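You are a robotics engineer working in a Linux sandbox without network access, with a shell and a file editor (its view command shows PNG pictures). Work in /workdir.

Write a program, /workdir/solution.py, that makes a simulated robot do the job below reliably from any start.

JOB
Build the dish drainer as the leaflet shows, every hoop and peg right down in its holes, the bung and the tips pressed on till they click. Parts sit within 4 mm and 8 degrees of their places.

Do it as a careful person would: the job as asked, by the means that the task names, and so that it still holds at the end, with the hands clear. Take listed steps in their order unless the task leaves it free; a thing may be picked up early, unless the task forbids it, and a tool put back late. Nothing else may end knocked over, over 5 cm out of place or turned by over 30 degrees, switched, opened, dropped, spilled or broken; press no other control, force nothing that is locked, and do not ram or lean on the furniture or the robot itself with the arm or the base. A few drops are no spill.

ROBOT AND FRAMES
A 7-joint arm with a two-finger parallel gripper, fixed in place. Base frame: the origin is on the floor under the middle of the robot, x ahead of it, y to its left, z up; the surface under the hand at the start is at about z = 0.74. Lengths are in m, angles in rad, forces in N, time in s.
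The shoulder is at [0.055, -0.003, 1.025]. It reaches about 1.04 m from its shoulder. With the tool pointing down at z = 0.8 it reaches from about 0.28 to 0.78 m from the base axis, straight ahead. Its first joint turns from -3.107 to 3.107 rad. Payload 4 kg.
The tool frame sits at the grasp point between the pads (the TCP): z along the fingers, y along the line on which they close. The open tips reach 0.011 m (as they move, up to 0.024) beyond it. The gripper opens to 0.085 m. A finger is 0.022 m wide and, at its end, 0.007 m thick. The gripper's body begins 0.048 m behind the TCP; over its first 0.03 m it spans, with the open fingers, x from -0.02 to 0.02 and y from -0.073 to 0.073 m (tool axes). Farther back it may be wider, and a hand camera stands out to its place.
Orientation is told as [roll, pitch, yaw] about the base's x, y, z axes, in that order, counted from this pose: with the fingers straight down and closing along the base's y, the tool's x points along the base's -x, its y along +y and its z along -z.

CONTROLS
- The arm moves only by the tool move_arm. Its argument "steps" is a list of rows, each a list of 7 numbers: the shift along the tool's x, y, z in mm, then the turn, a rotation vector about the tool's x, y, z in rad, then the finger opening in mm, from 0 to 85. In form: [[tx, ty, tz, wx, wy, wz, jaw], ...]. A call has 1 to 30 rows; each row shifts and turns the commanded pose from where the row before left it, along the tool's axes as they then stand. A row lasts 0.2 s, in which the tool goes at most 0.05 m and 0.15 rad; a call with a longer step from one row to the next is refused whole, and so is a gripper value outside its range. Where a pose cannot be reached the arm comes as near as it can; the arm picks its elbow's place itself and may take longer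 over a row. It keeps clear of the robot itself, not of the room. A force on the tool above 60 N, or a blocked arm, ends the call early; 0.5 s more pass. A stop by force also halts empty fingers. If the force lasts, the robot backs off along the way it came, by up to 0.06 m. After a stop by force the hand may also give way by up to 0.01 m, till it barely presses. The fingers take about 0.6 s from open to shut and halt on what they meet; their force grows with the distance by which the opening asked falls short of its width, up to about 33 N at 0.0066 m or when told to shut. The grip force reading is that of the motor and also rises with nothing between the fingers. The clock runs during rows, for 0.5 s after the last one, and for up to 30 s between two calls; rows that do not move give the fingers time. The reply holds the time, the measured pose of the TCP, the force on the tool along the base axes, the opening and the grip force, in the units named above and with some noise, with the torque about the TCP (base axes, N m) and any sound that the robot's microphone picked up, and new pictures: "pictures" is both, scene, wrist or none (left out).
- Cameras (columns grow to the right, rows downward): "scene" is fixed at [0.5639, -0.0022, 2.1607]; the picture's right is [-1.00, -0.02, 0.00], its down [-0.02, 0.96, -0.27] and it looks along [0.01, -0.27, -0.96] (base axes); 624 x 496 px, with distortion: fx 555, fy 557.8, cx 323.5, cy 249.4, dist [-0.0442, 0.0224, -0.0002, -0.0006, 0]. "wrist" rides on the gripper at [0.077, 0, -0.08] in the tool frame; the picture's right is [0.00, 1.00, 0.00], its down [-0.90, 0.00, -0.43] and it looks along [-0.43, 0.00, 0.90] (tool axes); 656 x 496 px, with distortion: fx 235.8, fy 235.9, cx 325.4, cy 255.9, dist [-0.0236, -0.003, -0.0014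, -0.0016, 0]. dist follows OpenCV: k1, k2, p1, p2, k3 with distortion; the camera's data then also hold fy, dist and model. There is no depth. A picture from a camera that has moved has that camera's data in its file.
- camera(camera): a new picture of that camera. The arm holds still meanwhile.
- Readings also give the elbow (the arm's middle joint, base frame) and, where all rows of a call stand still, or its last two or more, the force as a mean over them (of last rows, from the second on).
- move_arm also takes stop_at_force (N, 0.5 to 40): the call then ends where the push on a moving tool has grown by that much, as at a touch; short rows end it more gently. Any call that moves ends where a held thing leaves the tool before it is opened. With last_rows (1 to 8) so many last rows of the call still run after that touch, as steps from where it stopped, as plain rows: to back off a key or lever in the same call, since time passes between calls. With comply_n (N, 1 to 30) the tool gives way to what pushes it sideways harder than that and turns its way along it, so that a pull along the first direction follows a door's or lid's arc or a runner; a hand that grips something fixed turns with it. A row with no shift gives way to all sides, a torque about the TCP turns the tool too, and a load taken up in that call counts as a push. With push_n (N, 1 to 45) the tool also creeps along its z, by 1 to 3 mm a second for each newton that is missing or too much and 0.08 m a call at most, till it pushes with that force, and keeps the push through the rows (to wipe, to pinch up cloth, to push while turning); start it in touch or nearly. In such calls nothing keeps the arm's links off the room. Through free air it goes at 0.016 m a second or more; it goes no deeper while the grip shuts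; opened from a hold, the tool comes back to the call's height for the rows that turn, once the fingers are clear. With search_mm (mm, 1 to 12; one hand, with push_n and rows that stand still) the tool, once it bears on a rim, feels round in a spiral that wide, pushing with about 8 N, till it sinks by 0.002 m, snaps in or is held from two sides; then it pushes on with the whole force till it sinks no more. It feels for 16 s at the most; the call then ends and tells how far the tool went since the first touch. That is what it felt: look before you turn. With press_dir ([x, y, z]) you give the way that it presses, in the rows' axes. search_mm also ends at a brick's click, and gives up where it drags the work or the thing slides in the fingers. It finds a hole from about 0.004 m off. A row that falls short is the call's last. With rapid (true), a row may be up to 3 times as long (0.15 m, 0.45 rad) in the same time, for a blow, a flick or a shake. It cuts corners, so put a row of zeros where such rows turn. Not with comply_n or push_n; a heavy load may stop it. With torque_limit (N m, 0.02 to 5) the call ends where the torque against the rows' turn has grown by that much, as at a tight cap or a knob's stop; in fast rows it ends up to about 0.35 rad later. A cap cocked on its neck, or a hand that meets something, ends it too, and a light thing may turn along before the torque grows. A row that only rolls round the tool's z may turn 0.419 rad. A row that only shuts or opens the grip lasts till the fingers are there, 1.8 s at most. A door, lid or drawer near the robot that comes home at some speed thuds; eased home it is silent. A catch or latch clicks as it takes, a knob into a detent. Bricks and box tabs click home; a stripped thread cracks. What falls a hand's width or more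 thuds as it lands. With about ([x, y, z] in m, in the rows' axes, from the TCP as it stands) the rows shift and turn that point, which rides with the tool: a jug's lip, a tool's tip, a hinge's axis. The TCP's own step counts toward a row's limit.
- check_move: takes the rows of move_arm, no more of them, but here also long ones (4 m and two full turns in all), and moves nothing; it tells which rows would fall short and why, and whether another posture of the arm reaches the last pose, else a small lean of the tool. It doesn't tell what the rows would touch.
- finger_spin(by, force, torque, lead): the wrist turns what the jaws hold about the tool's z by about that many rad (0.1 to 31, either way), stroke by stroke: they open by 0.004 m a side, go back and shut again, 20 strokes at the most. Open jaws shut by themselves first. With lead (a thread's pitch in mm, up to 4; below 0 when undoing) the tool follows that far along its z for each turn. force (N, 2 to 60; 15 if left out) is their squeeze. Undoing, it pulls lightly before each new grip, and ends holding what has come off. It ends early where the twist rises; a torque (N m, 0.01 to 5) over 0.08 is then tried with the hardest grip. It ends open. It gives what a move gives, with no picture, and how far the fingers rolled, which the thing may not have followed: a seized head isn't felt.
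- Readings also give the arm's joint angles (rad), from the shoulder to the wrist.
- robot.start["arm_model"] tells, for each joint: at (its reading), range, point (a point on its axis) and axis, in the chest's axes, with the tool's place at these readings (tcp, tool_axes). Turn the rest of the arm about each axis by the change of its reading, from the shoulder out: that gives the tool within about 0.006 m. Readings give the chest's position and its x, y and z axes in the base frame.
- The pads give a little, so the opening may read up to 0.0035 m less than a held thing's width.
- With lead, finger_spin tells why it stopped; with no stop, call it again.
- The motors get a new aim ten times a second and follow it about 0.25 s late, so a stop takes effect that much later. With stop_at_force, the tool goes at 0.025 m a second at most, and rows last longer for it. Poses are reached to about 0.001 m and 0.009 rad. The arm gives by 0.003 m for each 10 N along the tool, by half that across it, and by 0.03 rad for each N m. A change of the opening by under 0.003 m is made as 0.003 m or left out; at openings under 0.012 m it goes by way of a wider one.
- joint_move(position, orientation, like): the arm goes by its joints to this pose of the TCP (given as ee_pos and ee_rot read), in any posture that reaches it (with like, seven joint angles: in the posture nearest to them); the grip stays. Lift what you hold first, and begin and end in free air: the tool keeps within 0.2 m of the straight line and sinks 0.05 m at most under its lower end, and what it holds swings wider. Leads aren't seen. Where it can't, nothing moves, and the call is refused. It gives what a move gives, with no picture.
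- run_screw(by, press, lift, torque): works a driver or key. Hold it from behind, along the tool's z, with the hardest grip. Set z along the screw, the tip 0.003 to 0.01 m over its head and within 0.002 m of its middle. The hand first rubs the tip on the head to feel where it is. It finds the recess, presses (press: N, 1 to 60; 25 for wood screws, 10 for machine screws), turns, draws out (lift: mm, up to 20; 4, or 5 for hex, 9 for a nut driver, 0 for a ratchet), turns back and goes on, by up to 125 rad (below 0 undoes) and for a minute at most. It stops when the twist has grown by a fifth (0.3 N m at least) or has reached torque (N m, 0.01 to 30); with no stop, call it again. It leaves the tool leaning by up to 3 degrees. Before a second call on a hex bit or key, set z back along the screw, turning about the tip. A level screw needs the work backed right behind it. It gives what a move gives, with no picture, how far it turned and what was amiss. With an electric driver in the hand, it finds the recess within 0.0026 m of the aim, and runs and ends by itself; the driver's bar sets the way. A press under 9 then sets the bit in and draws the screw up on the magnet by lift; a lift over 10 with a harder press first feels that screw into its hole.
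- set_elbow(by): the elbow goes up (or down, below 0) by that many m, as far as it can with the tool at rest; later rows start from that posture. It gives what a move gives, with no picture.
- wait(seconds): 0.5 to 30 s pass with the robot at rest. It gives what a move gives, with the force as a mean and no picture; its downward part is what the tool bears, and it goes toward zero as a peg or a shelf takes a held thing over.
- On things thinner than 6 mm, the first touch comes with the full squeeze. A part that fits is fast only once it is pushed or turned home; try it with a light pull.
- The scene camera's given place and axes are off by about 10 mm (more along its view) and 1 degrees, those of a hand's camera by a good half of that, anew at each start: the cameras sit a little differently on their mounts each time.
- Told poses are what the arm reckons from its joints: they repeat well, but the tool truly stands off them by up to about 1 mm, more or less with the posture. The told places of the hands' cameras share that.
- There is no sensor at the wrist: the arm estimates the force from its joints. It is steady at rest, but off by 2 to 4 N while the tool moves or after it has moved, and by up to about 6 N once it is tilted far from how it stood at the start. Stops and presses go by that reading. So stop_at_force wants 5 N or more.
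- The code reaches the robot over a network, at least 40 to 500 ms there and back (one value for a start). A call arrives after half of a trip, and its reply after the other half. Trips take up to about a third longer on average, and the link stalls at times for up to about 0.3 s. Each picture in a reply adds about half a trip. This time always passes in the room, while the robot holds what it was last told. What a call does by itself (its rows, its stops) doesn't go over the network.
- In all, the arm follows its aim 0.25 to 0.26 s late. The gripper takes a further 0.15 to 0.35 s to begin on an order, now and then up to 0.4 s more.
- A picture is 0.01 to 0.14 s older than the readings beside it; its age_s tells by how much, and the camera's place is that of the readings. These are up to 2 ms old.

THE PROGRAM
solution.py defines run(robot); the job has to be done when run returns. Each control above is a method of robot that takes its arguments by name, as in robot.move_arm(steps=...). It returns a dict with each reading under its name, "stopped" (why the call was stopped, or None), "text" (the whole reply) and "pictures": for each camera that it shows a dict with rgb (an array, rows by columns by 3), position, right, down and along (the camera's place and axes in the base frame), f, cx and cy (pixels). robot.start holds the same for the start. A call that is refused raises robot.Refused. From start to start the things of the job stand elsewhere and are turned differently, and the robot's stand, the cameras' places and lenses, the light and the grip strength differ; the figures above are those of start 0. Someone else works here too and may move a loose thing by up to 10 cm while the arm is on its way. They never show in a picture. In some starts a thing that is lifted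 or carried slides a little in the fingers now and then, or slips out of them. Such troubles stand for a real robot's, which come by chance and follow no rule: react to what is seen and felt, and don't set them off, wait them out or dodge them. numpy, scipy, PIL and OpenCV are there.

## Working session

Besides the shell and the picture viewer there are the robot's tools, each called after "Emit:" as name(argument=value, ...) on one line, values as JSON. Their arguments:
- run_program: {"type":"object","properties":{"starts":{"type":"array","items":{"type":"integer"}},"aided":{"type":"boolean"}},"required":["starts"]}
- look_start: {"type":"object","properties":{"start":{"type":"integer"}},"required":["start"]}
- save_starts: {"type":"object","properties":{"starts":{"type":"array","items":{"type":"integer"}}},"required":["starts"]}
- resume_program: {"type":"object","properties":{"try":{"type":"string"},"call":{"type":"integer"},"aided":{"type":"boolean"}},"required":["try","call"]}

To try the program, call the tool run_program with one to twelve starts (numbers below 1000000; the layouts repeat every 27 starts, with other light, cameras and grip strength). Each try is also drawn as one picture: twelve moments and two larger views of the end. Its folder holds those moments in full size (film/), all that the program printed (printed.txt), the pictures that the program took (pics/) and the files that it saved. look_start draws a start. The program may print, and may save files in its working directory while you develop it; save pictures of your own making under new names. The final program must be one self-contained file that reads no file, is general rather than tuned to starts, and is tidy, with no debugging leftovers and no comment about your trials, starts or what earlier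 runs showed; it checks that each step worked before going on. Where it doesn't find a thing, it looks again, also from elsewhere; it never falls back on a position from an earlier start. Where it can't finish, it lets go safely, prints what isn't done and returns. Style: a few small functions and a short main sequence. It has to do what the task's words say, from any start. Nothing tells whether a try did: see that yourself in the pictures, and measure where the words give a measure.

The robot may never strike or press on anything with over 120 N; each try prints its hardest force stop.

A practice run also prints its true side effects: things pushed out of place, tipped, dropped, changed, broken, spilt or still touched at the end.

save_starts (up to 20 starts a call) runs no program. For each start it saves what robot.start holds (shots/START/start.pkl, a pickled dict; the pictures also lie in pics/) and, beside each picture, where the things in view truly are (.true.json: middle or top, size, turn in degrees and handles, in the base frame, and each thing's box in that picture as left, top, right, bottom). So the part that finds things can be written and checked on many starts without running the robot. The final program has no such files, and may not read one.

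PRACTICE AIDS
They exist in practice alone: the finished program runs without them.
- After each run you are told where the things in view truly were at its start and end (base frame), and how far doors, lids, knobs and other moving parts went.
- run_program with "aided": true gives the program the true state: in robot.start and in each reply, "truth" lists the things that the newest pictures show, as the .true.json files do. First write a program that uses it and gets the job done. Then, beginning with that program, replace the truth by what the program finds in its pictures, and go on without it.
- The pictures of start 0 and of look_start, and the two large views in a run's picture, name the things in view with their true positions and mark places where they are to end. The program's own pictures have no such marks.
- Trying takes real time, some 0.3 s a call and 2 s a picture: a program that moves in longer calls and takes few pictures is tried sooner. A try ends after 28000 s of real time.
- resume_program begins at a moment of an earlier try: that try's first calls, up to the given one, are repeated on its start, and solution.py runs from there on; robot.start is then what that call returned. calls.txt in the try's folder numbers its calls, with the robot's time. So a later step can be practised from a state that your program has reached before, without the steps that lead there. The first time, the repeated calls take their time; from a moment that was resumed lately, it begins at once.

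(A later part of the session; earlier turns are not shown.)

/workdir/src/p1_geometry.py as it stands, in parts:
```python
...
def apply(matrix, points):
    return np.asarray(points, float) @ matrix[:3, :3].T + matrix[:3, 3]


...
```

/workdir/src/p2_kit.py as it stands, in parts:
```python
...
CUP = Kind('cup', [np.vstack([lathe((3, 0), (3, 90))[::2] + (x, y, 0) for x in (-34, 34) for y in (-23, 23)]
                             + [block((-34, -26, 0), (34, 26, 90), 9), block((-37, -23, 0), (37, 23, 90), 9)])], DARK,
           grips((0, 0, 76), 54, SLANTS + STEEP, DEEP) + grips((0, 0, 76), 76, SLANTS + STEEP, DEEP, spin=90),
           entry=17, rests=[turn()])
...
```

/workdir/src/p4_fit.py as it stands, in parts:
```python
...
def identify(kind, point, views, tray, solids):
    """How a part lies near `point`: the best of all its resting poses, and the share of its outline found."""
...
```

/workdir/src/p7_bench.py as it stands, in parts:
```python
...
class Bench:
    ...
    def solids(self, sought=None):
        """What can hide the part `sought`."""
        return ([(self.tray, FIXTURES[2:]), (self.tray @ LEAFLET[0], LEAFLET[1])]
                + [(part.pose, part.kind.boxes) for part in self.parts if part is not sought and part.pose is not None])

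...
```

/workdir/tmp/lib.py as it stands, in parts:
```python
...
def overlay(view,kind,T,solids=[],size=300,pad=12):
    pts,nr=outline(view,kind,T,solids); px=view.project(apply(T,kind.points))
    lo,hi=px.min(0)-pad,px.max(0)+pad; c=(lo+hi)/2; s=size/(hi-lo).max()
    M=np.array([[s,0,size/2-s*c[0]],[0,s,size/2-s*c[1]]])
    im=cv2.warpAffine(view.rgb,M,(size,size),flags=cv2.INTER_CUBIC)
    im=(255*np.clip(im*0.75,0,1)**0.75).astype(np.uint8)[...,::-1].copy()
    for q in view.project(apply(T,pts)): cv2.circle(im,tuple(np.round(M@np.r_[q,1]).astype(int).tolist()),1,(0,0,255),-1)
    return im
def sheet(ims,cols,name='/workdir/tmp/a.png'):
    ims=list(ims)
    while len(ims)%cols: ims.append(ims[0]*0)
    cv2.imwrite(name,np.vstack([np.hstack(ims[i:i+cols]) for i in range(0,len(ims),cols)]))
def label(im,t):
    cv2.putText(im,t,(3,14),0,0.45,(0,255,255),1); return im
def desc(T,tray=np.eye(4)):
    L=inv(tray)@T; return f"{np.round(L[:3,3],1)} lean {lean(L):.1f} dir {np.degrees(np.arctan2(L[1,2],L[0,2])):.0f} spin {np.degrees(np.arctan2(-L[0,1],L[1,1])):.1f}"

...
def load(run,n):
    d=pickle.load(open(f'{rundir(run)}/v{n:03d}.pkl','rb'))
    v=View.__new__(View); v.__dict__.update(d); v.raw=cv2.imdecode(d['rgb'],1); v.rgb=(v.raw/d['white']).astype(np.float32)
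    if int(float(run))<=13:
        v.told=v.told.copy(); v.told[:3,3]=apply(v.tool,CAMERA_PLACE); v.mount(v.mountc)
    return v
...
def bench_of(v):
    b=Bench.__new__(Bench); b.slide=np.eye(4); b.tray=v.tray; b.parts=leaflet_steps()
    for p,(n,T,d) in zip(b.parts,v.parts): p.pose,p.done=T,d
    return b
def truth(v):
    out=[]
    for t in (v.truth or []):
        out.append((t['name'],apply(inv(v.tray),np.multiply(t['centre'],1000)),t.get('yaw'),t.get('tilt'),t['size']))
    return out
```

```bash
cd /workdir && cat src/dev_base.py src/dev_run.py src/build.py src/dev_cfg.txt; for f in lib.py ov.py lg.sh ev.sh odd.sh t26.py t28.py t29.py t30.py ed.py; do echo "--- $f"; cat tmp/$f; done
```

```text
import pickle, time
np.set_printoptions(precision=1, suppress=True, linewidth=200)
LOG = open('log.txt', 'w')
STATE = {'n': 0, 'calls': 0, 'bench': None}
def log(*a):
    print(f"[{STATE['calls']}]", *a, file=LOG, flush=True)
def desc(T, tray=None):
    if T is None: return 'None'
    tray = STATE['bench'].tray if tray is None else tray
    L = inv(tray) @ T if tray is not None else T
    return f"{np.round(L[:3,3],1)} lean {lean(L):.1f} dir {np.degrees(np.arctan2(L[1,2],L[0,2])):.0f} spin {np.degrees(np.arctan2(-L[0,1],L[1,1])):.1f}"
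class Spy:
    def __init__(s, r): s.r = r; s.start = r.start; s.Refused = r.Refused
    def __getattr__(s, name):
        f = getattr(s.r, name)
        def call(**kw):
            out = f(**kw); STATE['calls'] += 1; STATE['last'] = out
            if name == 'camera': STATE['truth'] = out.get('truth')
            if name not in ('camera', 'wait') or 'heard' in out:
                known = ('time_s','ee_pos','ee_rot','ft_force','wrist_torque','gripper_width','grip_force','joint angles','elbow','chest ','joints allow','mean force')
                lines = [l for l in out['text'].split('\n') if not l.startswith(known)]
                b = STATE['bench']; p = np.multiply(out['ee_pos'], 1000)
                if b is not None and b.tray is not None: p = apply(inv(b.tray), p)
                log('  ', name, len(kw.get('steps', [])), {k: v for k, v in kw.items() if k not in ('steps', 'press_dir')} or '', 't', out['time_s'], p, 'F', out['ft_force'], 'w', round(out['gripper_width']*1000, 1), 'j', np.round(out['joint angles'], 1), lines or '')
            return out
        return call
_look = Hand.look
def look(self):
    v = _look(self); STATE['n'] += 1; v.n = STATE['n']; b = STATE['bench']
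    d = dict(v.__dict__); d['rgb'] = np.round(v.rgb * self.white).astype(np.uint8); d['white'] = self.white; d['mountc'] = self.mount
    d['tray'] = b.tray; d['parts'] = [(p.kind.name, p.pose, p.done) for p in b.parts]; d['truth'] = STATE['last'].get('truth')
    d['rgb'] = cv2.imencode('.png', d['rgb'])[1]
    pickle.dump(d, open(f"v{v.n:03d}.pkl", 'wb')); log('   look', v.n)
    return v
Hand.look = look
_identify = identify
def identify(kind, point, views, tray, solids):
    t = time.time(); out = _identify(kind, point, views, tray, solids)
    log('identify', kind.name, apply(inv(tray), point), [v.n for v in views], '->', desc(out[0]), round(out[1], 2), f'{time.time()-t:.1f}s'); return out
_init = Bench.__init__
def init(self, robot):
    STATE['bench'] = self; _init(self, Spy(robot))
Bench.__init__ = init
def dump(name='state'):
    b = STATE['bench']
    pickle.dump(dict(tray=b.tray, slide=b.slide, mount=b.hand.mount, white=b.hand.white, parts=[(p.pose, p.done) for p in b.parts], calls=STATE['calls']), open(name + '.pkl', 'wb'))

_fit = fit
DEPTH = [0]
def fit(kind, prior, pivot, spread, views, solids, reaches=(6, 4, 2.5, 2), carried=False):
    out = _fit(kind, prior, pivot, spread, views, solids, reaches, carried)
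    if not DEPTH[0]:
        d = inv(pivot) @ out[0] @ inv(prior) @ pivot
        log('fit', kind.name, 'carried' if carried else desc(out[0]), [v.n for v in views], 'moved', d[:3, 3], np.degrees(rotvec(d)), 'support', round(out[1], 2))
        pickle.dump(dict(kind=kind.name, prior=prior, pivot=pivot, spread=spread, carried=carried, out=out, views=[v.n for v in views]), open(f"f{views[-1].n:03d}_{kind.name.replace(' ', '')}{'_c%d' % spread[0] if carried else ''}.pkl", 'wb'))
    return out
_identify2 = identify
def identify(*a):
    DEPTH[0] += 1
    try: return _identify2(*a)
    finally: DEPTH[0] -= 1
_plan = plan
def plan(bench, part):
    t = time.time(); out = _plan(bench, part); g = out[0]
    a, b = out[1].rate(g), out[2].rate(g)
    log('PLAN', part.kind.name, ('seat' if out[3] else 'stage') + f"{lean(a[1] @ g.tool @ TOOL_DOWN):.0f}/{lean(b[1] @ g.tool @ TOOL_DOWN):.0f}", 'w', g.width, 'opening', a[2], 'spot', np.array(g.spot), 'pick', desc(a[1] @ g.tool @ TOOL_DOWN), '| put', desc(b[1] @ g.tool @ TOOL_DOWN), f'{time.time()-t:.1f}s')
    return out
def logtruth(name=None):
    b = STATE['bench']; tr = b.hand.view.__dict__.get('truth')
    for t in STATE.get('truth') or []:
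        if name is None or name in t['name']: log('   truth', t['name'], apply(inv(b.tray), np.multiply(t['centre'], 1000)), 'yaw', t.get('yaw'), 'tilt', t.get('tilt'), t.get('foot_top_z'))
import traceback, glob
RESUME = None
STOP = 99
exec(open('/workdir/src/dev_cfg.txt').read())
_assemble = assemble
def assemble(b, p):
    i = b.parts.index(p)
    if p.done: return
    if i >= STOP: raise Trouble('dev stop')
    dump(f's{i:02d}'); log('=== PART', i, p.kind.name)
    try: _assemble(b, p)
    except Exception as e:
        log('TROUBLE', e, traceback.format_exc()); b.hand.look(); dump(); raise
    logtruth(p.kind.name.split()[-1]); dump()
_find_tray, _survey = Bench.find_tray, Bench.survey
def find_tray(b):
    if not STATE.get('resumed'):
        _find_tray(b); log('tray', desc(b.tray, np.eye(4)), 'mount', b.hand.mount[:3,3], np.degrees(rotvec(b.hand.mount)), b.hand.white); return
    st = pickle.load(open(glob.glob(f'/workdir/runs/{RESUME[0]:03d}_start{RESUME[2]}')[0] + f'/s{RESUME[1]:02d}.pkl', 'rb'))
    b.tray, b.hand.mount, b.hand.white, b.hand.jaw = st['tray'], st['mount'], st['white'], round(b.hand.width)
    b.slide = st.get('slide', b.slide)
    b.hand.view.mount(st['mount'])
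    STATE['calls'] = st['calls'] + 1
    for p, (T, d) in zip(b.parts, st['parts']): p.pose, p.done = T, d
    STATE['skip'] = True
def survey(b):
    if not STATE.pop('skip', False): log('SURVEY'); _survey(b)
Bench.find_tray, Bench.survey = find_tray, survey
_run = run
def run(robot):
    if RESUME and robot.start['time_s'] > 0:
        STATE['resumed'] = True
        robot.start['pictures'] = robot.camera(camera='wrist')['pictures']
    try: _run(robot)
    except Exception as e:
        log('CRASH', traceback.format_exc()); print('CRASH', repr(e))
import sys,glob,re
code=''.join(open(f).read() for f in sorted(glob.glob('/workdir/src/p[0-9]*.py')))
if __name__=='__main__':
    extra=''.join(open('/workdir/src/'+f).read() for f in sys.argv[1:])
    if not extra: code=re.sub(r'(?m)^ +log\(.*\n','',code)
    open('/workdir/solution.py','w').write(code.rstrip('\n')+'\n'+('\n\n'+extra if extra else ''))
RESUME=None
--- lib.py
import sys,pickle,time,glob
sys.path.insert(0,'/workdir/src')
import build
exec(build.code)
np.set_printoptions(precision=2,suppress=True,linewidth=160)
def oldview(run,f,mount=np.eye(4),white=180):
    d=pickle.load(open(f'/workdir/runs/{run}/{f}.pkl','rb'))
    T=shift(*d['p']*1000);T[:3,:3]=d['R']
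    return View(d['pic'],T,d['last']['gripper_width']*1000,mount,white)
def overlay(view,kind,T,solids=[],size=300,pad=12):
    pts,nr=outline(view,kind,T,solids); px=view.project(apply(T,kind.points))
    lo,hi=px.min(0)-pad,px.max(0)+pad; c=(lo+hi)/2; s=size/(hi-lo).max()
    M=np.array([[s,0,size/2-s*c[0]],[0,s,size/2-s*c[1]]])
    im=cv2.warpAffine(view.rgb,M,(size,size),flags=cv2.INTER_CUBIC)
    im=(255*np.clip(im*0.75,0,1)**0.75).astype(np.uint8)[...,::-1].copy()
    for q in view.project(apply(T,pts)): cv2.circle(im,tuple(np.round(M@np.r_[q,1]).astype(int).tolist()),1,(0,0,255),-1)
    return im
def sheet(ims,cols,name='/workdir/tmp/a.png'):
    ims=list(ims)
    while len(ims)%cols: ims.append(ims[0]*0)
    cv2.imwrite(name,np.vstack([np.hstack(ims[i:i+cols]) for i in range(0,len(ims),cols)]))
def label(im,t):
    cv2.putText(im,t,(3,14),0,0.45,(0,255,255),1); return im
def desc(T,tray=np.eye(4)):
    L=inv(tray)@T; return f"{np.round(L[:3,3],1)} lean {lean(L):.1f} dir {np.degrees(np.arctan2(L[1,2],L[0,2])):.0f} spin {np.degrees(np.arctan2(-L[0,1],L[1,1])):.1f}"

def rundir(run):
    r,_,st=str(run).partition('.')
    return glob.glob(f'/workdir/runs/{int(r):03d}_start{st or "*"}')[0]
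def load(run,n):
    d=pickle.load(open(f'{rundir(run)}/v{n:03d}.pkl','rb'))
    v=View.__new__(View); v.__dict__.update(d); v.raw=cv2.imdecode(d['rgb'],1); v.rgb=(v.raw/d['white']).astype(np.float32)
    if int(float(run))<=13:
        v.told=v.told.copy(); v.told[:3,3]=apply(v.tool,CAMERA_PLACE); v.mount(v.mountc)
    return v
def state(run): return pickle.load(open(f'{rundir(run)}/state.pkl','rb'))
def bench_of(v):
    b=Bench.__new__(Bench); b.slide=np.eye(4); b.tray=v.tray; b.parts=leaflet_steps()
    for p,(n,T,d) in zip(b.parts,v.parts): p.pose,p.done=T,d
    return b
def truth(v):
    out=[]
    for t in (v.truth or []):
        out.append((t['name'],apply(inv(v.tray),np.multiply(t['centre'],1000)),t.get('yaw'),t.get('tilt'),t['size']))
    return out
--- ov.py
from lib import *
import os
KINDS={k.name:k for k in (BUNG,CUP,DIVIDER,TALL_HOOP,PLATE_HOOP,PEG,TIP)}
def fits(run,ns=None,name=None):
    out=[]
    for f in sorted(glob.glob(rundir(run)+'/f[0-9]*.pkl')):
        n=int(os.path.basename(f)[1:4])
        if ns and n not in ns: continue
        d=pickle.load(open(f,'rb'))
        if name and name not in d['kind']: continue
        d['n']=n; out.append(d)
    return out
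def solids_of(v,kind,T):
    b=bench_of(v); c=[p for p in b.parts if p.kind is kind and p.pose is not None]
    p=min(c,key=lambda p:norm(p.pose[:3,3]-T[:3,3])) if c else None
    return b.solids(p)
if __name__=='__main__':
    run=sys.argv[1]; ns=None; name=None
    for a in sys.argv[2:]:
        if a[0].isdigit(): ns=(ns or [])+(list(range(int(a.split('-')[0]),int(a.split('-')[-1])+1)))
        else: name=a
    ims=[]
    for d in fits(run,ns,name):
        v=load(run,d['n']); k=KINDS[d['kind']]; T=d['out'][0]
        if d['carried']: T=v.tool@T
        sol=[s for s in solids_of(v,k,T)] if not d['carried'] else [(v.tray,FIXTURES[2:])]
        ims.append(label(overlay(v,k,T,sol,size=380,pad=25),f"{d['n']} {d['kind']} {d['out'][1]:.2f}"))
    sheet(ims[:25],min(5,len(ims)))
--- lg.sh
#!/bin/bash
# lg.sh RUN [FROM_PART] [TO_PART] : short log
r=${1%%.*}; s='*'; [[ $1 == *.* ]] && s=${1##*.}
f=$(ls -d /workdir/runs/$(printf %03d $r)_start$s)/log.txt
sed -n "/PART ${2:-0} /,/PART ${3:-99} /p" $f | grep -v '   look ' | grep -vE '(move_arm [0-9]+|set_elbow 0 .*)  ?t .*\] $' | sed -e "s/the force on the tool changed by as much as was asked; the commanded pose now lies on the row's line, as far along as the tool got/FORCE/" -e "s/ j \[[^]]*\]//" -e "s/'stop_at_force'/saf/" | cut -c1-${W:-260}
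--- ev.sh
#!/bin/bash
# events of a run
bash /workdir/tmp/lg.sh $1 ${2:-0} ${3:-99} | awk '/=== PART/{printf "\n%s %s %s:", $4,$5,$6; next} /PLAN/{printf " <%s>", ($4=="hoop")?$5:$4; next} /pusher touch/{next} / touch /{sub(/.*touch /,""); sub(/ lean.*/,""); printf " t%s",$0; next} / searched /{sub(/.*searched /,""); sub(/ lean.*/,""); printf " SEARCH%s",$0; next} / pressed /{sub(/.*pressed /,""); sub(/ lean.*/,""); printf " p%s",$0; next} / pushed /{sub(/.*pushed /,""); sub(/ lean.*/,""); printf " P%s",$0; next} / placed /{sub(/.*placed /,""); n=$NF; sub(/ dir.*/,""); printf " =%s %.2f",$0,n; next} /heard/{match($0,/heard: [^]]*/); printf " (%s)", substr($0,RSTART+7,RLENGTH-8)} /TROUBLE|MISHAP|CRASH|SURVEY/{printf " %s",$0} /stopped/&&!/FORCE/&&!/search_mm/{match($0,/stopped.*/); printf " !!%s", substr($0,RSTART,60)}' | sed -e 's/  */ /g' -e 's/\[ /[/g' -e 's/ \]/]/g'; echo
--- odd.sh
#!/bin/bash
# only the unusual parts of runs
r=$1; shift
for d in /workdir/runs/$(printf %03d $r)_start*; do s=${d##*start}; echo "-- $r.$s $(tail -1 $d/printed.txt)"; bash /workdir/tmp/ev.sh $r.$s | grep -E 'MISHAP|TROUBLE|CRASH|SURVEY|SEARCH|!!|thud|<.*<|P\[.*P\[|=[^=]* 0\.[0-4][0-9]' | cut -c1-${W:-420}; done
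--- t26.py
from lib import *
import sys
def show(b,p):
    t=time.time(); steps=[]
    for _ in range(4):
        try: g,here,goal,seats=plan(b,p)
        except Trouble as e: steps.append('FAIL'); break
        s0,T0,o0=here.rate(g); s1,T1,o1=goal.rate(g)
        L=inv(b.tray)@T1
        steps.append(f"[{g.spot[0]:.0f},{finger_reach(g.width)-g.spot[2]:.0f} w{g.width} {180-lean(T0@g.tool):.0f}/{180-lean(T1@g.tool):.0f} s{s0:.1f}/{s1:.1f}"+('' if seats else f" ->{L[0,3]:.0f},{L[1,3]:.0f} l{lean(L):.0f}")+']')
        p.pose=T1
        if seats: break
    return ' '.join(steps)+f' {time.time()-t:.0f}s'
for run in sys.argv[1:]:
    st=state(run); b=Bench.__new__(Bench); b.slide=np.eye(4); b.tray=st['tray']; b.parts=leaflet_steps()
    if run.startswith('17'): st=pickle.load(open(rundir(run)+'/s00.pkl','rb'))
    for p,(T,d) in zip(b.parts,st['parts']): p.pose=T
    print('--',run,b.tray[:2,3].round())
    for i,p in enumerate(b.parts):
        L=inv(b.tray)@p.pose; d=f"{L[0,3]:.0f},{L[1,3]:.0f} l{lean(L):.0f}"
        r=show(b,p)
        if p.rack is None and (lean(L)>20 or p.kind is CUP) or 'FAIL' in r or '->' in r: print('  ',i,p.kind.name,d,r)
        p.pose=seat_of(b,p)
--- t28.py
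from lib import *
import sys
run,i=sys.argv[1],int(sys.argv[2])
st=state(run); b=Bench.__new__(Bench); b.slide=np.eye(4); b.tray=st['tray']; b.parts=leaflet_steps()
for p,(T,d) in zip(b.parts,st['parts']): p.pose=T
for p in b.parts[:i]: p.pose=seat_of(b,p)
p=b.parts[i]; room=b.room(p); print(desc(p.pose,b.tray))
def g2(g): return f"({np.degrees(np.arctan2(-g.tool[0,2],-g.tool[2,2])):.0f},{g.spot[0]:.0f},{finger_reach(g.width)-g.spot[2]:.0f},w{g.width})"
for name,T in (('here',p.pose),('seat',seat_of(b,p))):
    s=Station(room,p.kind,T); ok={}
    for g in p.kind.grips:
        if s.rate(g)[0]>-99: ok.setdefault((round(np.degrees(np.arctan2(-g.tool[0,2],-g.tool[2,2]))),g.width),[]).append(round(s.rate(g)[0]-g.cost,1))
    print(name,{k:(len(v),float(max(v))) for k,v in sorted(ok.items())})
print([tuple(np.round((inv(b.tray)@T@shift(*p.kind.middle))[:2,3]).tolist()) for T in resting_places(room,b.tray,p) if lean(T)<5])
--- t29.py
from lib import *
import sys
run,i=sys.argv[1],int(sys.argv[2])
st=state(run); b=Bench.__new__(Bench); b.slide=np.eye(4); b.tray=st['tray']; b.parts=leaflet_steps()
for p,(T,d) in zip(b.parts,st['parts']): p.pose=T
for p in b.parts[:i]: p.pose=seat_of(b,p)
p=b.parts[i]; room=b.room(p); print(desc(b.tray)); print(desc(p.pose,b.tray), len(p.kind.grips))
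for name,T in (('here',p.pose),('seat',seat_of(b,p))):
    for g in p.kind.grips:
        out=[]
        for sp in p.kind.spins:
            tool=T@sp@g.tool
            out.append((round(norm(wrist_offset(tool))), wrist_joints(tool) and np.round(wrist_joints(tool),1).tolist(), round(room.gap(tool,hand_boxes(min(85,g.width+8))),1), round(room.access(tool,min(85,g.width+8),45),1)))
        print(name,g.width,round(180-lean(g.tool)),out)
--- t30.py
from lib import *
import sys
for run in ['13.0','13.2','13.5','13.10','13.13','13.15','13.17','13.19','13.22','13.23','13.24','13.25','17.0','17.1','17.3','17.8']:
    st=state(run)
    if run.startswith('17'): st=pickle.load(open(rundir(run)+'/s00.pkl','rb'))
    tray=st['tray']; print(run, tray[:2,3].round(), round(np.degrees(np.arctan2(tray[1,0],tray[0,0]))))
    parts=leaflet_steps()
    for p,(T,d) in zip(parts,st['parts']):
        if p.rack is None and T is not None and (lean(T)>20 or p.kind is BUNG): print('    ',p.kind.name,desc(T,tray))
run,i='13.22',0
st=state(run); b=Bench.__new__(Bench); b.tray=st['tray']; b.parts=leaflet_steps()
for p,(T,d) in zip(b.parts,st['parts']): p.pose=T
p=b.parts[i]; room=b.room(p)
res=[]
for g in p.kind.grips:
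    for sp in p.kind.spins:
        tool=p.pose@sp@g.tool
        if tool[2,2]<-0.53 and abs(tool[2,1])<0.2 and wrist_joints(tool):
            res.append((round(room.gap(tool,hand_boxes(g.width+4)),1),round(room.gap(tool,hand_boxes(g.width+8)),1),g.width,np.round(g.spot,0).tolist(),round(180-lean(tool))))
for r in sorted(res,reverse=True)[:12]: print(r)
--- ed.py
def sub(f,a,b):
    s=open('/workdir/src/'+f).read(); assert s.count(a)==1,(f,s.count(a),a); open('/workdir/src/'+f,'w').write(s.replace(a,b))
```

View /workdir/start0/pics/000_scene.png

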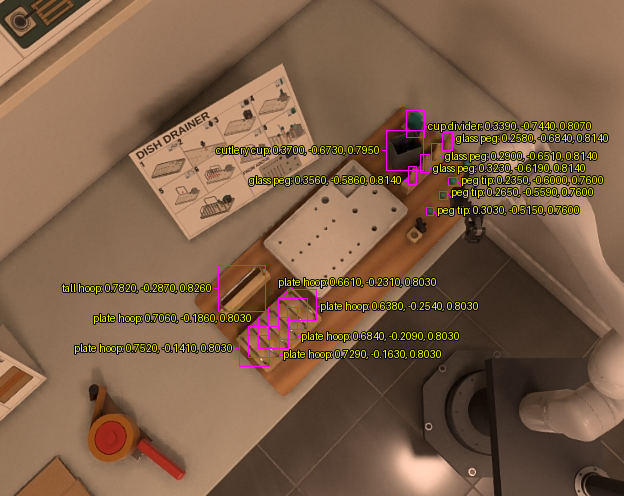

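```bash
cd /workdir/tmp && cat ../runs/022_start10/printed.txt; grep -v '   move_arm\|   look' ../runs/022_start10/log.txt | cut -c1-220 | head -30; python3 t28.py 22.10 0; cat t31.py
```

```text
Stopped: there is no way to grip it
Not done: bung, cup, divider, tall hoop, plate hoop, plate hoop, plate hoop, plate hoop, plate hoop, plate hoop, peg, peg, peg, peg, tip, tip, tip, tip
[20]    set_elbow 0 {'by': 0.15} t 44.1 [-42.7 -11.4 109.8] F [0.6, 1.8, 1.1] w 85.2 j [-0.4  1.   0.4  0.8 -0.1  1.4 -1.9] ['out of reach, approached as far as the arm can: row 1']
[23] tray [ 516.7 -431.6  774.1] lean 0.0 dir 0 spin -134.9 mount [ 1.7 -0.3  5.3] [ 0.1  0.1 -0.1] [202.4 200.2 185.3]
[23] SURVEY
[35] identify cup [284.  96.  21.] [8, 9, 10, 11] -> [283.3  94.5 -23.8] lean 0.9 dir -25 spin -106.3 0.21 3.2s
[35] identify bung [276.  104.   -4.5] [8, 9, 10, 11] -> [288.6 124.4  -9.3] lean 91.9 dir -104 spin -103.8 0.02 8.7s
[35] identify bung [  92.  -160.    -4.5] [8, 9, 10, 11] -> [  73.3 -159.1   -9.9] lean 90.3 dir -8 spin -8.5 0.76 5.7s
[35] identify tip [ 268.  -140.   -13.6] [8, 9, 10, 11] -> [ 268.  -138.   -23.3] lean 0.4 dir -156 spin 132.1 0.96 1.7s
[35] identify tip [ 184.  -160.   -13.6] [8, 9, 10, 11] -> [ 181.8 -161.1  -23.3] lean 0.5 dir -23 spin 134.3 0.96 1.2s
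[35] identify tip [ 320.  -128.   -13.6] [8, 9, 10, 11] -> [ 318.1 -130.   -23.3] lean 0.2 dir 175 spin 141.9 0.95 1.9s
[35] identify tip [ 432.  -108.   -23.6] [8, 9, 10, 11] -> [ 432.2 -108.3  -12.9] lean 178.3 dir -151 spin 14.0 0.82 2.7s
[49] identify cup [284. 100.  21.] [8, 9, 10, 11, 12, 13, 14, 15] -> [283.   93.2 -24.6] lean 2.6 dir 38 spin 74.7 0.22 3.1s
[49] identify bung [280.  104.   -4.5] [8, 9, 10, 11, 12, 13, 14, 15] -> [271.2 127.   -5.1] lean 104.8 dir -92 spin -92.3 0.03 6.7s
[49] identify bung [  92.  -160.    -4.5] [8, 9, 10, 11, 12, 13, 14, 15] -> [  73.6 -158.9   -9.7] lean 90.1 dir -8 spin -8.3 0.76 5.0s
[49] identify tip [ 268.  -140.   -13.6] [8, 9, 10, 11, 12, 13, 14, 15] -> [ 268.  -138.1  -23.3] lean 0.4 dir 180 spin 133.3 0.96 2.8s
[49] identify tip [ 184.  -160.   -13.6] [8, 9, 10, 11, 12, 13, 14, 15] -> [ 181.8 -161.1  -23.3] lean 0.4 dir -21 spin 134.1 0.96 4.8s
[49] identify tip [ 320.  -128.   -13.6] [8, 9, 10, 11, 12, 13, 14, 15] -> [ 318.1 -130.1  -23.3] lean 0.8 dir 175 spin 138.1 0.95 4.5s
[49] identify tip [ 432.  -108.   -23.6] [8, 9, 10, 11, 12, 13, 14, 15] -> [ 432.3 -108.3  -12.9] lean 175.0 dir 177 spin 20.7 0.84 3.1s
[49] === PART 0 bung
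[59] identify bung [  88.  -160.    -4.5] [16, 17, 18] -> [  73.4 -158.6  -10.1] lean 89.8 dir -9 spin -8.7 0.79 1.7s
[59] MISHAP there is no way to grip it
[69] identify bung [  88.  -160.    -4.5] [19, 20, 21] -> [  73.3 -158.6   -9.9] lean 89.6 dir -9 spin -8.9 0.8 2.3s
[69] MISHAP there is no way to grip it
[79] identify bung [  88.  -160.    -4.5] [22, 23, 24] -> [  73.5 -158.6  -10.2] lean 89.5 dir -9 spin -9.0 0.8 2.2s
[79] MISHAP there is no way to grip it
[79] TROUBLE there is no way to grip it Traceback (most recent call last):
  File "solution.py", line 1193, in assemble
    try: _assemble(b, p)
         ~~~~~~~~~^^^^^^
  File "solution.py", line 1073, in assemble
    if not carry_on(bench, part):
[  73.5 -158.6  -10.2] lean 89.5 dir -9 spin -9.0
here {}
seat {}
[(-180.0, -170.0), (-120.0, -170.0), (-60.0, -170.0), (-0.0, -170.0), (60.0, -170.0), (360.0, -170.0), (-70.0, -30.0), (20.0, -40.0)]
from lib import *
import sys
run,i=sys.argv[1],int(sys.argv[2])
st=state(run); b=Bench.__new__(Bench); b.slide=np.eye(4); b.tray=st['tray']; b.parts=leaflet_steps()
for p,(T,d) in zip(b.parts,st['parts']): p.pose=T
for p in b.parts[:i]: p.pose=seat_of(b,p)
for p in b.parts[i:]: print(desc(p.pose,b.tray))
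p=b.parts[i]; room=b.room(p)
def pit(g): return round(np.degrees(np.arctan2(-g.tool[0,2],-g.tool[2,2])))
def ok(T):
    s=Station(room,p.kind,T); ok={}
    for g in p.kind.grips:
        if s.rate(g)[0]>-99: ok.setdefault(pit(g),[]).append((int(g.spot[0]),round(finger_reach(g.width)-g.spot[2])))
    return ok
t=time.time()
print('here',ok(p.pose)); print(time.time()-t)
pl=resting_places(room,b.tray,p); print(len(pl))
for T in pl[:9]+pl[45:54]:
    t=time.time(); o=ok(T)
    print(desc(T,b.tray),{k:(v if abs(k)>=125 else len(v)) for k,v in sorted(o.items()) if k>=0},round(time.time()-t,1))
```

```bash
cd /workdir/tmp && for s in 13 22; do echo "#### $s"; W=200 bash lg.sh 22.$s 0 1 | grep -v "truth" | head -90; done
```

```text
#### 13
[36] === PART 0 bung
[46] identify bung [  88.  -144.    -4.5] [12, 13, 14] -> [  70.7 -136.8  -10.1] lean 89.5 dir -18 spin -18.0 0.76 5.2s
[46] PLAN bung seat35/55 w 16 opening 30 spot [ 0.  0. 19.] pick [ 112.3 -150.6    5.9] lean 34.5 dir -19 spin 162.0 | put [16.5 64.2 25.9] lean 55.0 dir -150 spin -150.0 1.5s
[50] fit bung [  68.6 -136.5  -10.8] lean 89.7 dir -18 spin 162.1 [15] moved [ 1.7  1.2 -0.7] [ 0.  -0.2  0. ] support 0.8
[52]    move_arm 9 {saf: 9} t 118.5 [ 109.4 -150.2    5.1] F [-0.1, -0.5, 1.7] w 30.5 
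[54]    move_arm 7 {saf: 15} t 122.0 [ 110.1 -150.2   29.5] F [0.8, -1.0, -0.3] w 14.8 
[57] fit bung carried [16] moved [-2.3 -0.1 -0. ] [0.2 1.  0.1] support 0.83
[57] fit bung carried [16] moved [-3.9 -0.1  2. ] [0.4 0.4 0.1] support 0.92
[57] seat error [-0. -0.] 3 0.1
[59]    move_arm 11 {saf: 8} t 131.8 [17.3 64.4 45.5] F [-2.0, 1.8, 4.8] w 15.1 ["stopped in row 7: FORCE"]
[59] touch [ 0.7  0.1 18.3] lean 0.1 dir -47 spin 0.2
[60]    move_arm 10 {'push_n': 10} t 134.4 [16.9 64.3 45.1] F [-2.7, 3.5, 10.5] w 15.1 
[61]    move_arm 7 {'push_n': 1} t 136.4 [17.3 64.3 51. ] F [-2.5, 0.8, 2.0] w 15.1 
[61] pressed [ 0.7  0.2 23.8] lean 0.2 dir -7 spin 0.1
[62]    move_arm 10 {'push_n': 10, 'search_mm': 3} t 152.6 [ 8.4 62.  35.4] F [-3.2, 1.4, 3.1] w 15.1 ['the tool went since the first touch: [0.0046, 0.0079, -0.0096]', 'stopped in row 10: it sank and
[63]    move_arm 7 {'push_n': 1} t 154.5 [ 8.2 62.6 38. ] F [-3.0, 0.9, 2.2] w 15.1 
[63] searched [ 9. -2. 11.] lean 0.9 dir -40 spin -1.4
[64]    move_arm 5 {saf: 15} t 156.1 [ 8.7 62.7 56.6] F [-2.8, -0.7, 1.2] w 15.1 
[65]    set_elbow 0 {'by': 0.15} t 157.9 [ 8.6 63.  56.9] F [-2.0, -0.3, 3.1] w 15.1 ['out of reach, approached as far as the arm can: row 1']
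[68] fit bung carried [17] moved [3.  0.1 1.2] [-0.3  2.4 -0.1] support 0.7
[68] fit bung carried [17] moved [1.8 0.2 3.6] [-1.1  1.3 -0.2] support 0.87
[68] seat error [ 0.1 -0.1] 2 0.1
[70]    move_arm 11 {saf: 8} t 164.1 [15.  63.9 42.5] F [-2.8, 0.3, 3.8] w 15.1 ["stopped in row 8: FORCE"]
[70] touch [ 0.8 -0.5 16.2] lean 0.3 dir 133 spin -0.0
[71]    move_arm 10 {'push_n': 10} t 166.7 [14.7 64.  42.1] F [-3.8, 2.1, 9.1] w 15.1 
[72]    move_arm 7 {'push_n': 1} t 168.6 [15.9 63.9 45.2] F [-3.5, -0.1, 2.2] w 15.1 
[72] pressed [-0.1 -0.1 19. ] lean 0.2 dir 107 spin -0.0
[73]    move_arm 10 {'push_n': 10, 'search_mm': 3} t 179.3 [ 7.5 59.9 33.7] F [-2.0, 2.3, 4.7] w 15.1 ['the tool went since the first touch: [0.0024, 0.0087, -0.0089]', 'stopped in row 10: it sank and
[74]    move_arm 7 {'push_n': 1} t 181.3 [ 7.5 59.7 38.1] F [-1.4, 1.2, 2.9] w 15.1 
[74] searched [ 6.6 -0.5 13. ] lean 3.6 dir 10 spin -1.8
[75]    move_arm 5 {saf: 15} t 182.8 [ 7.2 59.6 55.2] F [-3.0, 1.6, 4.6] w 15.1 
[78] fit bung carried [18] moved [ 1.7 -0.1 -0.1] [ 0.3 -0.8  0.1] support 0.71
[78] fit bung carried [18] moved [ 3.5 -0.1 -2.8] [ 0.7 -0.6  0. ] support 0.85
[78] seat error [ 0.1 -0.2] 3 0.1
[80]    move_arm 11 {saf: 8} t 188.9 [14.3 63.3 41.1] F [-2.0, 1.7, 4.6] w 15.1 ["stopped in row 8: FORCE"]
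[80] touch [ 0.4 -0.5 16.5] lean 0.3 dir 54 spin 0.1
[81]    move_arm 10 {'push_n': 10} t 191.5 [13.6 63.3 40.4] F [-3.0, 4.3, 9.4] w 15.1 
[82]    move_arm 7 {'push_n': 1} t 193.5 [15.  63.2 46. ] F [-2.6, -0.2, 3.3] w 15.1 
[82] pressed [-0.1  0.3 21.3] lean 0.2 dir -91 spin 0.1
[83]    move_arm 10 {'push_n': 10, 'search_mm': 3} t 205.7 [10.2 59.6 35.1] F [-1.0, 0.9, 3.8] w 15.1 ['the tool went since the first touch: [0.0003, 0.0058, -0.0057]', 'stopped in row 10: it sank and
[84]    move_arm 7 {'push_n': 1} t 207.7 [10.8 59.6 39.8] F [-1.5, 0.3, 3.4] w 15.1 
[84] searched [ 3.9 -0.1 15.8] lean 2.1 dir 16 spin 2.9
[85]    move_arm 4 {saf: 15} t 209.0 [10.6 59.5 53.8] F [-2.2, 0.8, 1.7] w 15.1 
[87]    move_arm 6 {saf: 8} t 216.0 [ 108.7 -150.8   10.8] F [0.6, 0.2, 1.1] w 15.1 
[88]    move_arm 10 {saf: 5} t 217.3 [ 109.  -149.8   10.4] F [1.1, -0.4, 1.8] w 15.1 ["stopped in row 4: FORCE"]
[90]    move_arm 4 {saf: 15} t 220.3 [ 127.1 -156.3   35.6] F [0.6, -0.6, 1.1] w 24.1 
[90] MISHAP it does not go in
[91]    set_elbow 0 {'by': 0.15} t 223.1 [ 126.5 -156.4   35.4] F [-0.4, -0.3, 0.0] w 24.1 ['out of reach, approached as far as the arm can: row 1']
[101] identify bung [  92.  -148.    -4.5] [19, 20, 21] -> [  73.4 -137.5  -16. ] lean 72.0 dir -22 spin -22.9 0.79 2.9s
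[101] PLAN bung seat42/30 w 16 opening 30 spot [ 0.  0. 17.] pick [ 113.3 -152.9    6.8] lean 42.1 dir -19 spin 157.1 | put [34.3 64.6 29.8] lean 30.0 dir -60 spin -60.0 0.9s
[104] fit bung [  71.7 -137.   -16.4] lean 72.0 dir -22 spin 157.1 [22] moved [ 1.6  0.8 -0.4] [ 0.  0. -0.] support 0.92
[106]    move_arm 9 {saf: 9} t 262.1 [ 111.2 -152.     5.4] F [0.8, -0.2, 1.5] w 30.0 
[108]    move_arm 7 {saf: 15} t 265.4 [ 111.6 -152.    31.6] F [1.1, -0.7, 1.7] w 14.8 
[112] fit bung carried [23] moved [ 0.4 -0.2  0.7] [0.7 1.4 0.1] support 0.89
[112] fit bung carried [23] moved [-0.  -0.1  2. ] [ 1.4 -0.4  0.1] support 0.94
[112] seat error [-0.1  0. ] 10 1.5
[114]    move_arm 11 {saf: 8} t 278.4 [34.3 66.7 37. ] F [2.1, 0.4, 2.6] w 15.7 ["stopped in row 11: FORCE"]
[114] touch [-1.6  0.9  7.5] lean 0.2 dir 29 spin 0.2
[115]    move_arm 10 {'push_n': 24} t 281.0 [34.8 64.4 30.5] F [-3.0, 3.7, 24.6] w 15.1 ['heard: snap']
[116]    move_arm 7 {'push_n': 1} t 282.9 [34.8 64.6 30.7] F [1.5, 0.2, -1.7] w 15.1 
[116] pushed [0.5 0.3 1.2] lean 0.1 dir 40 spin 0.3
[118]    move_arm 4 {saf: 15} t 286.3 [42.  50.8 59.6] F [0.1, 2.1, 0.8] w 24.1 
[120] fit bung [ 30.3  72.5 -18. ] lean 0.1 dir -134 spin -60.0 [24] moved [ 0.2 -0.5 -0. ] [-0.1 -0.  -0. ] support 0.99
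[120] placed [-0.3  0.5 -0. ] lean 0.1 dir -74 spin -0.0 0.9903562183726793
[120] === PART 1 cup
#### 22
[35] === PART 0 bung
[45] identify bung [ 164.  -164.    -4.5] [12, 13, 14] -> [ 167.  -146.3  -10.8] lean 89.9 dir -100 spin -99.9 0.46 5.2s
[45] identify bung [232.   48.   -4.5] [12, 13, 14] -> [257.3  64.8  -8.9] lean 96.7 dir 115 spin 114.9 0.37 4.8s
[45] SURVEY
[58] identify cup [236. 104.  21.] [15, 16, 17, 18] -> [238.2  96.6 -23.9] lean 0.7 dir 116 spin -142.0 0.74 2.2s
[58] identify bung [196.  -88.   -4.5] [15, 16, 17, 18] -> [203.9 -73.6  -3.8] lean 107.5 dir -119 spin -118.1 0.61 4.4s
[58] identify tip [ 268.  -136.   -13.6] [15, 16, 17, 18] -> [ 268.5 -136.7  -23.7] lean 1.2 dir -60 spin 129.7 0.95 1.7s
[58] identify tip [ 320.  -128.   -13.6] [15, 16, 17, 18] -> [ 318.7 -128.7  -23.7] lean 1.0 dir -81 spin 144.4 0.94 2.4s
[58] identify tip [ 384.  -140.   -13.6] [15, 16, 17, 18] -> [ 383.8 -138.7  -23.7] lean 0.7 dir -103 spin 135.5 0.91 1.9s
[58] identify tip [ 208.  -168.   -13.6] [15, 16, 17, 18] -> [ 206.4 -167.6  -23.9] lean 1.8 dir -49 spin 139.2 0.95 1.3s
[68] identify bung [196.  -88.   -4.5] [19, 20, 21] -> [204.7 -73.6  -4.6] lean 108.6 dir -119 spin -120.0 0.62 5.6s
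[68] PLAN bung stage26/0 w 18 opening 26 spot [-8.  0. 21.] pick [196.7 -74.3  14.8] lean 26.0 dir -165 spin -125.0 | put [ -75.2 -154.8   13. ] lean 0.0 dir 135 spin -45.0 8.2s
[71] fit bung [205.  -73.9  -4.9] lean 108.3 dir -119 spin -124.6 [22] moved [-0.5 -0.  -0.1] [0.4 0.1 0.2] support 0.56
[73]    move_arm 9 {saf: 9} t 203.4 [197.6 -74.3  14.6] F [-0.3, -0.8, 1.3] w 25.9 
[75]    move_arm 7 {saf: 15} t 207.3 [196.9 -74.8  39.3] F [-0.9, -0.7, 0.2] w 17.3 
[78] fit bung carried [23] moved [1.3 0.6 0.7] [0.  2.4 0.2] support 0.48
[78] fit bung carried [23] moved [-2.2  0.9  5.9] [-0.3 -2.7  0.4] support 0.63
[79]    move_arm 3 {saf: 8} t 215.9 [ -74.8 -154.5   16.2] F [0.5, -1.0, 0.1] w 16.9 
[80]    move_arm 10 {saf: 5} t 218.4 [ -75.3 -154.2   10.6] F [-0.8, -0.2, 1.4] w 16.9 ["stopped in row 10: FORCE"]
[82]    move_arm 4 {saf: 15} t 221.8 [ -75.8 -153.5   42.7] F [-1.1, 1.7, 1.6] w 25.6 
[92] identify bung [ -60.  -168.    -4.5] [24, 25, 26] -> [ -72.9 -154.7  -10.5] lean 89.8 dir -45 spin -45.0 0.66 3.1s
[92] PLAN bung seat35/55 w 16 opening 30 spot [ 0.  0. 20.] pick [ -41.3 -185.9    6. ] lean 34.8 dir -44 spin 135.0 | put [44.2 63.8 26.5] lean 55.0 dir -30 spin -30.0 0.5s
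[96] fit bung [ -73.8 -153.6  -10.9] lean 90.0 dir -45 spin 135.1 [27] moved [ 1.4 -0.2 -0.4] [-0.  -0.2  0.2] support 0.91
[98]    move_arm 8 {saf: 9} t 266.2 [ -42.1 -185.2    5.2] F [-2.3, -0.8, 2.6] w 30.2 
[100]    move_arm 7 {saf: 15} t 269.3 [ -43.2 -185.5   30.3] F [-0.4, -0.5, 0.4] w 14.8 
[104] fit bung carried [28] moved [-0.7  0.1  0.1] [-0.2  1.2  0. ] support 0.85
[104] fit bung carried [28] moved [-1.4  0.1  1. ] [-0.3  1.1  0. ] support 0.89
[104] seat error [ 0.7 -0.5] 14 2.0
[106]    move_arm 11 {saf: 8} t 282.4 [45.5 64.7 42.5] F [-1.5, -0.6, 3.9] w 15.5 ["stopped in row 9: FORCE"]
[106] touch [ 2.3  0.9 14.7] lean 0.2 dir 168 spin -0.2
[107]    move_arm 10 {'push_n': 10} t 285.0 [45.6 64.7 41.6] F [-4.5, -0.1, 10.0] w 15.5 
[108]    move_arm 7 {'push_n': 1} t 287.0 [43.3 64.8 46.8] F [-0.5, 0.1, 3.3] w 15.5 
[108] pressed [ 0.2 -0.3 19. ] lean 0.1 dir 92 spin -0.1
[109]    move_arm 10 {'push_n': 10, 'search_mm': 3} t 299.6 [40.7 67.6 33.7] F [0.7, 0.0, 2.1] w 15.1 ['the tool went since the first touch: [0.004, 0.0009, -0.0072]', 'stopped in row 10: it sank and 
[110]    move_arm 7 {'push_n': 1} t 301.5 [40.9 67.2 34.6] F [0.1, 0.0, 0.8] w 15.1 
[110] searched [-4.5  0.4  7.3] lean 1.8 dir 2 spin 0.7
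[112]    move_arm 5 {saf: 15} t 304.4 [64.4 54.5 52.9] F [0.4, -0.2, 1.4] w 24.1 
[114] fit bung [ 30.1  73.5 -11.9] lean 1.9 dir 129 spin -30.3 [29] moved [ 1.7 -1.2  0.1] [ 0.2  1.9 -0.2] support 0.77
[114] placed [-0.7  1.3  0.1] lean 1.9 dir 159 spin -0.3 0.7738323746811512
[115]    set_elbow 0 {'by': 0.15} t 308.4 [63.9 54.6 52.9] F [-0.4, -0.2, 2.0] w 24.1 ['out of reach, approached as far as the arm can: row 1']
[120]    set_elbow 0 {'by': 0.15} t 320.9 [35.3 64.3 63.8] F [-0.4, 0.7, 1.5] w 85.3 ['out of reach, approached as far as the arm can: row 1']
[126] identify bung [32.  72.  19.5] [30, 31, 32] -> [ 31.7  74.4 -10.3] lean 4.3 dir -140 spin 138.4 0.69 2.1s
[126] PLAN bung seat13/10 w 16 opening 30 spot [ 4.  0. 17.] pick [29.3 65.1 38.3] lean 13.0 dir -102 spin -86.7 | put [30.  65.1 31.1] lean 10.0 dir -90 spin -90.0 0.5s
[129] fit bung [ 31.7  74.7 -10.4] lean 4.0 dir -142 spin -86.8 [33] moved [ 0.3 -0.2 -0.1] [ 0.3  0.1 -0.1] support 0.82
[131]    move_arm 9 {saf: 9} t 348.6 [28.7 65.5 37.8] F [-0.8, -0.9, 0.8] w 29.9 
[133]    move_arm 7 {saf: 15} t 351.9 [29.5 66.  63.3] F [0.5, -0.7, -1.1] w 15.5 
[136] fit bung carried [34] moved [-0.2  0.   0.4] [ 0.9 -2.   0. ] support 0.7
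[136] fit bung carried [34] moved [-2.3  0.1  3.2] [ 1.6 -0.1  0. ] support 0.87
[136] seat error [ 0.4 -1. ] 8 1.1
[138]    move_arm 11 {saf: 8} t 358.7 [30.9 65.8 38.4] F [-1.7, -1.2, 2.6] w 15.5 ["stopped in row 11: FORCE"]
[138] touch [-0.3  0.6  7.6] lean 0.3 dir 27 spin 0.1
[139]    move_arm 10 {'push_n': 24} t 361.2 [30.1 65.3 32.1] F [-4.7, 0.4, 24.4] w 15.5 ['heard: snap']
[140]    move_arm 7 {'push_n': 1} t 363.2 [30.  65.5 32.3] F [-0.5, -4.3, 0.8] w 15.5 
[140] pushed [-0.3 -0.3  1.5] lean 0.5 dir 8 spin 0.0
[142]    move_arm 4 {saf: 15} t 366.4 [29.4 57.8 64.5] F [-0.4, -1.8, -0.7] w 24.1 
[144] fit bung [ 30.4  73.2 -17.5] lean 1.0 dir -69 spin -89.9 [35] moved [ 0.2 -1.   0.5] [-0.4 -0.9  0.1] support 0.95
[144] placed [-1.2  0.4  0.5] lean 1.0 dir 21 spin 0.1 0.9537840630376719
[144] === PART 1 cup
```

```bash
cd /workdir/tmp && cat t32.py; cat > t34.py <<'E'
from lib import *
run='22.10'
vs=[load(run,n) for n in range(8,16)]
b=bench_of(vs[0])
T,s=identify(CUP,apply(b.tray,(284,96,21)),vs,b.tray,b.solids(b.parts[1]))
print(desc(T,b.tray),s)
print([t for t in truth(vs[0]) if 'cup' in t[0]], [t for t in truth(vs[2]) if 'cup' in t[0]])
sheet([label(overlay(v,CUP,T,b.solids(b.parts[1]),size=380,pad=30),str(v.n)) for v in vs],4)
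E
python3 t34.py
```

```text
from lib import *
import sys
run=sys.argv[1]; ns=[int(x) for x in sys.argv[2].split(',')]; kind={'tip':TIP,'bung':BUNG,'cup':CUP}[sys.argv[3]]; pt=[float(x) for x in sys.argv[4].split(',')]
vs=[load(run,n) for n in ns]; b=bench_of(vs[0]); P=apply(b.tray,pt)
part=min([p for p in b.parts if p.kind is kind and p.pose is not None],key=lambda p:norm(p.pose[:3,3]-P)); print('prior',desc(part.pose,b.tray))
sol=b.solids(part)
T,s=identify(kind,P,vs,b.tray,sol); print(desc(T,b.tray),s, mouth_seen(T,vs))
ims=[label(overlay(v,kind,T,sol,330,30),str(v.n)) for v in vs]
floor=ground(b.tray,P)
for rest in kind.rests:
    if lying(rest): continue
    T,s=fit_resting(kind,shift(*P[:2],floor)@rest,vs,sol,(12,8,5,3),15); T,s=fit_resting(kind,T,vs,sol,(3,2,2,2)); print(desc(T,b.tray),s, mouth_seen(T,vs))
ims+=[label(overlay(v,kind,T,sol,330,30),str(v.n)) for v in vs]
sheet(ims,len(vs))
[282.9  93.6 -24.2] lean 1.6 dir 10 spin 74.6 0.2216237472964829
[('cutlery cup', array([271.65,  86.49,  20.89]), -150.0, 0, [0.076, 0.054, 0.09]), ('cup divider', array([347.27,  44.7 ,  32.89]), -135.0, 2, [0.008, 0.046, 0.106])] [('cutlery cup', array([271.65,  86.49,  20.89]), -150.0, 0, [0.076, 0.054, 0.09]), ('cup divider', array([347.27,  44.7 ,  32.89]), -135.0, 2, [0.008, 0.046, 0.106])]
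```

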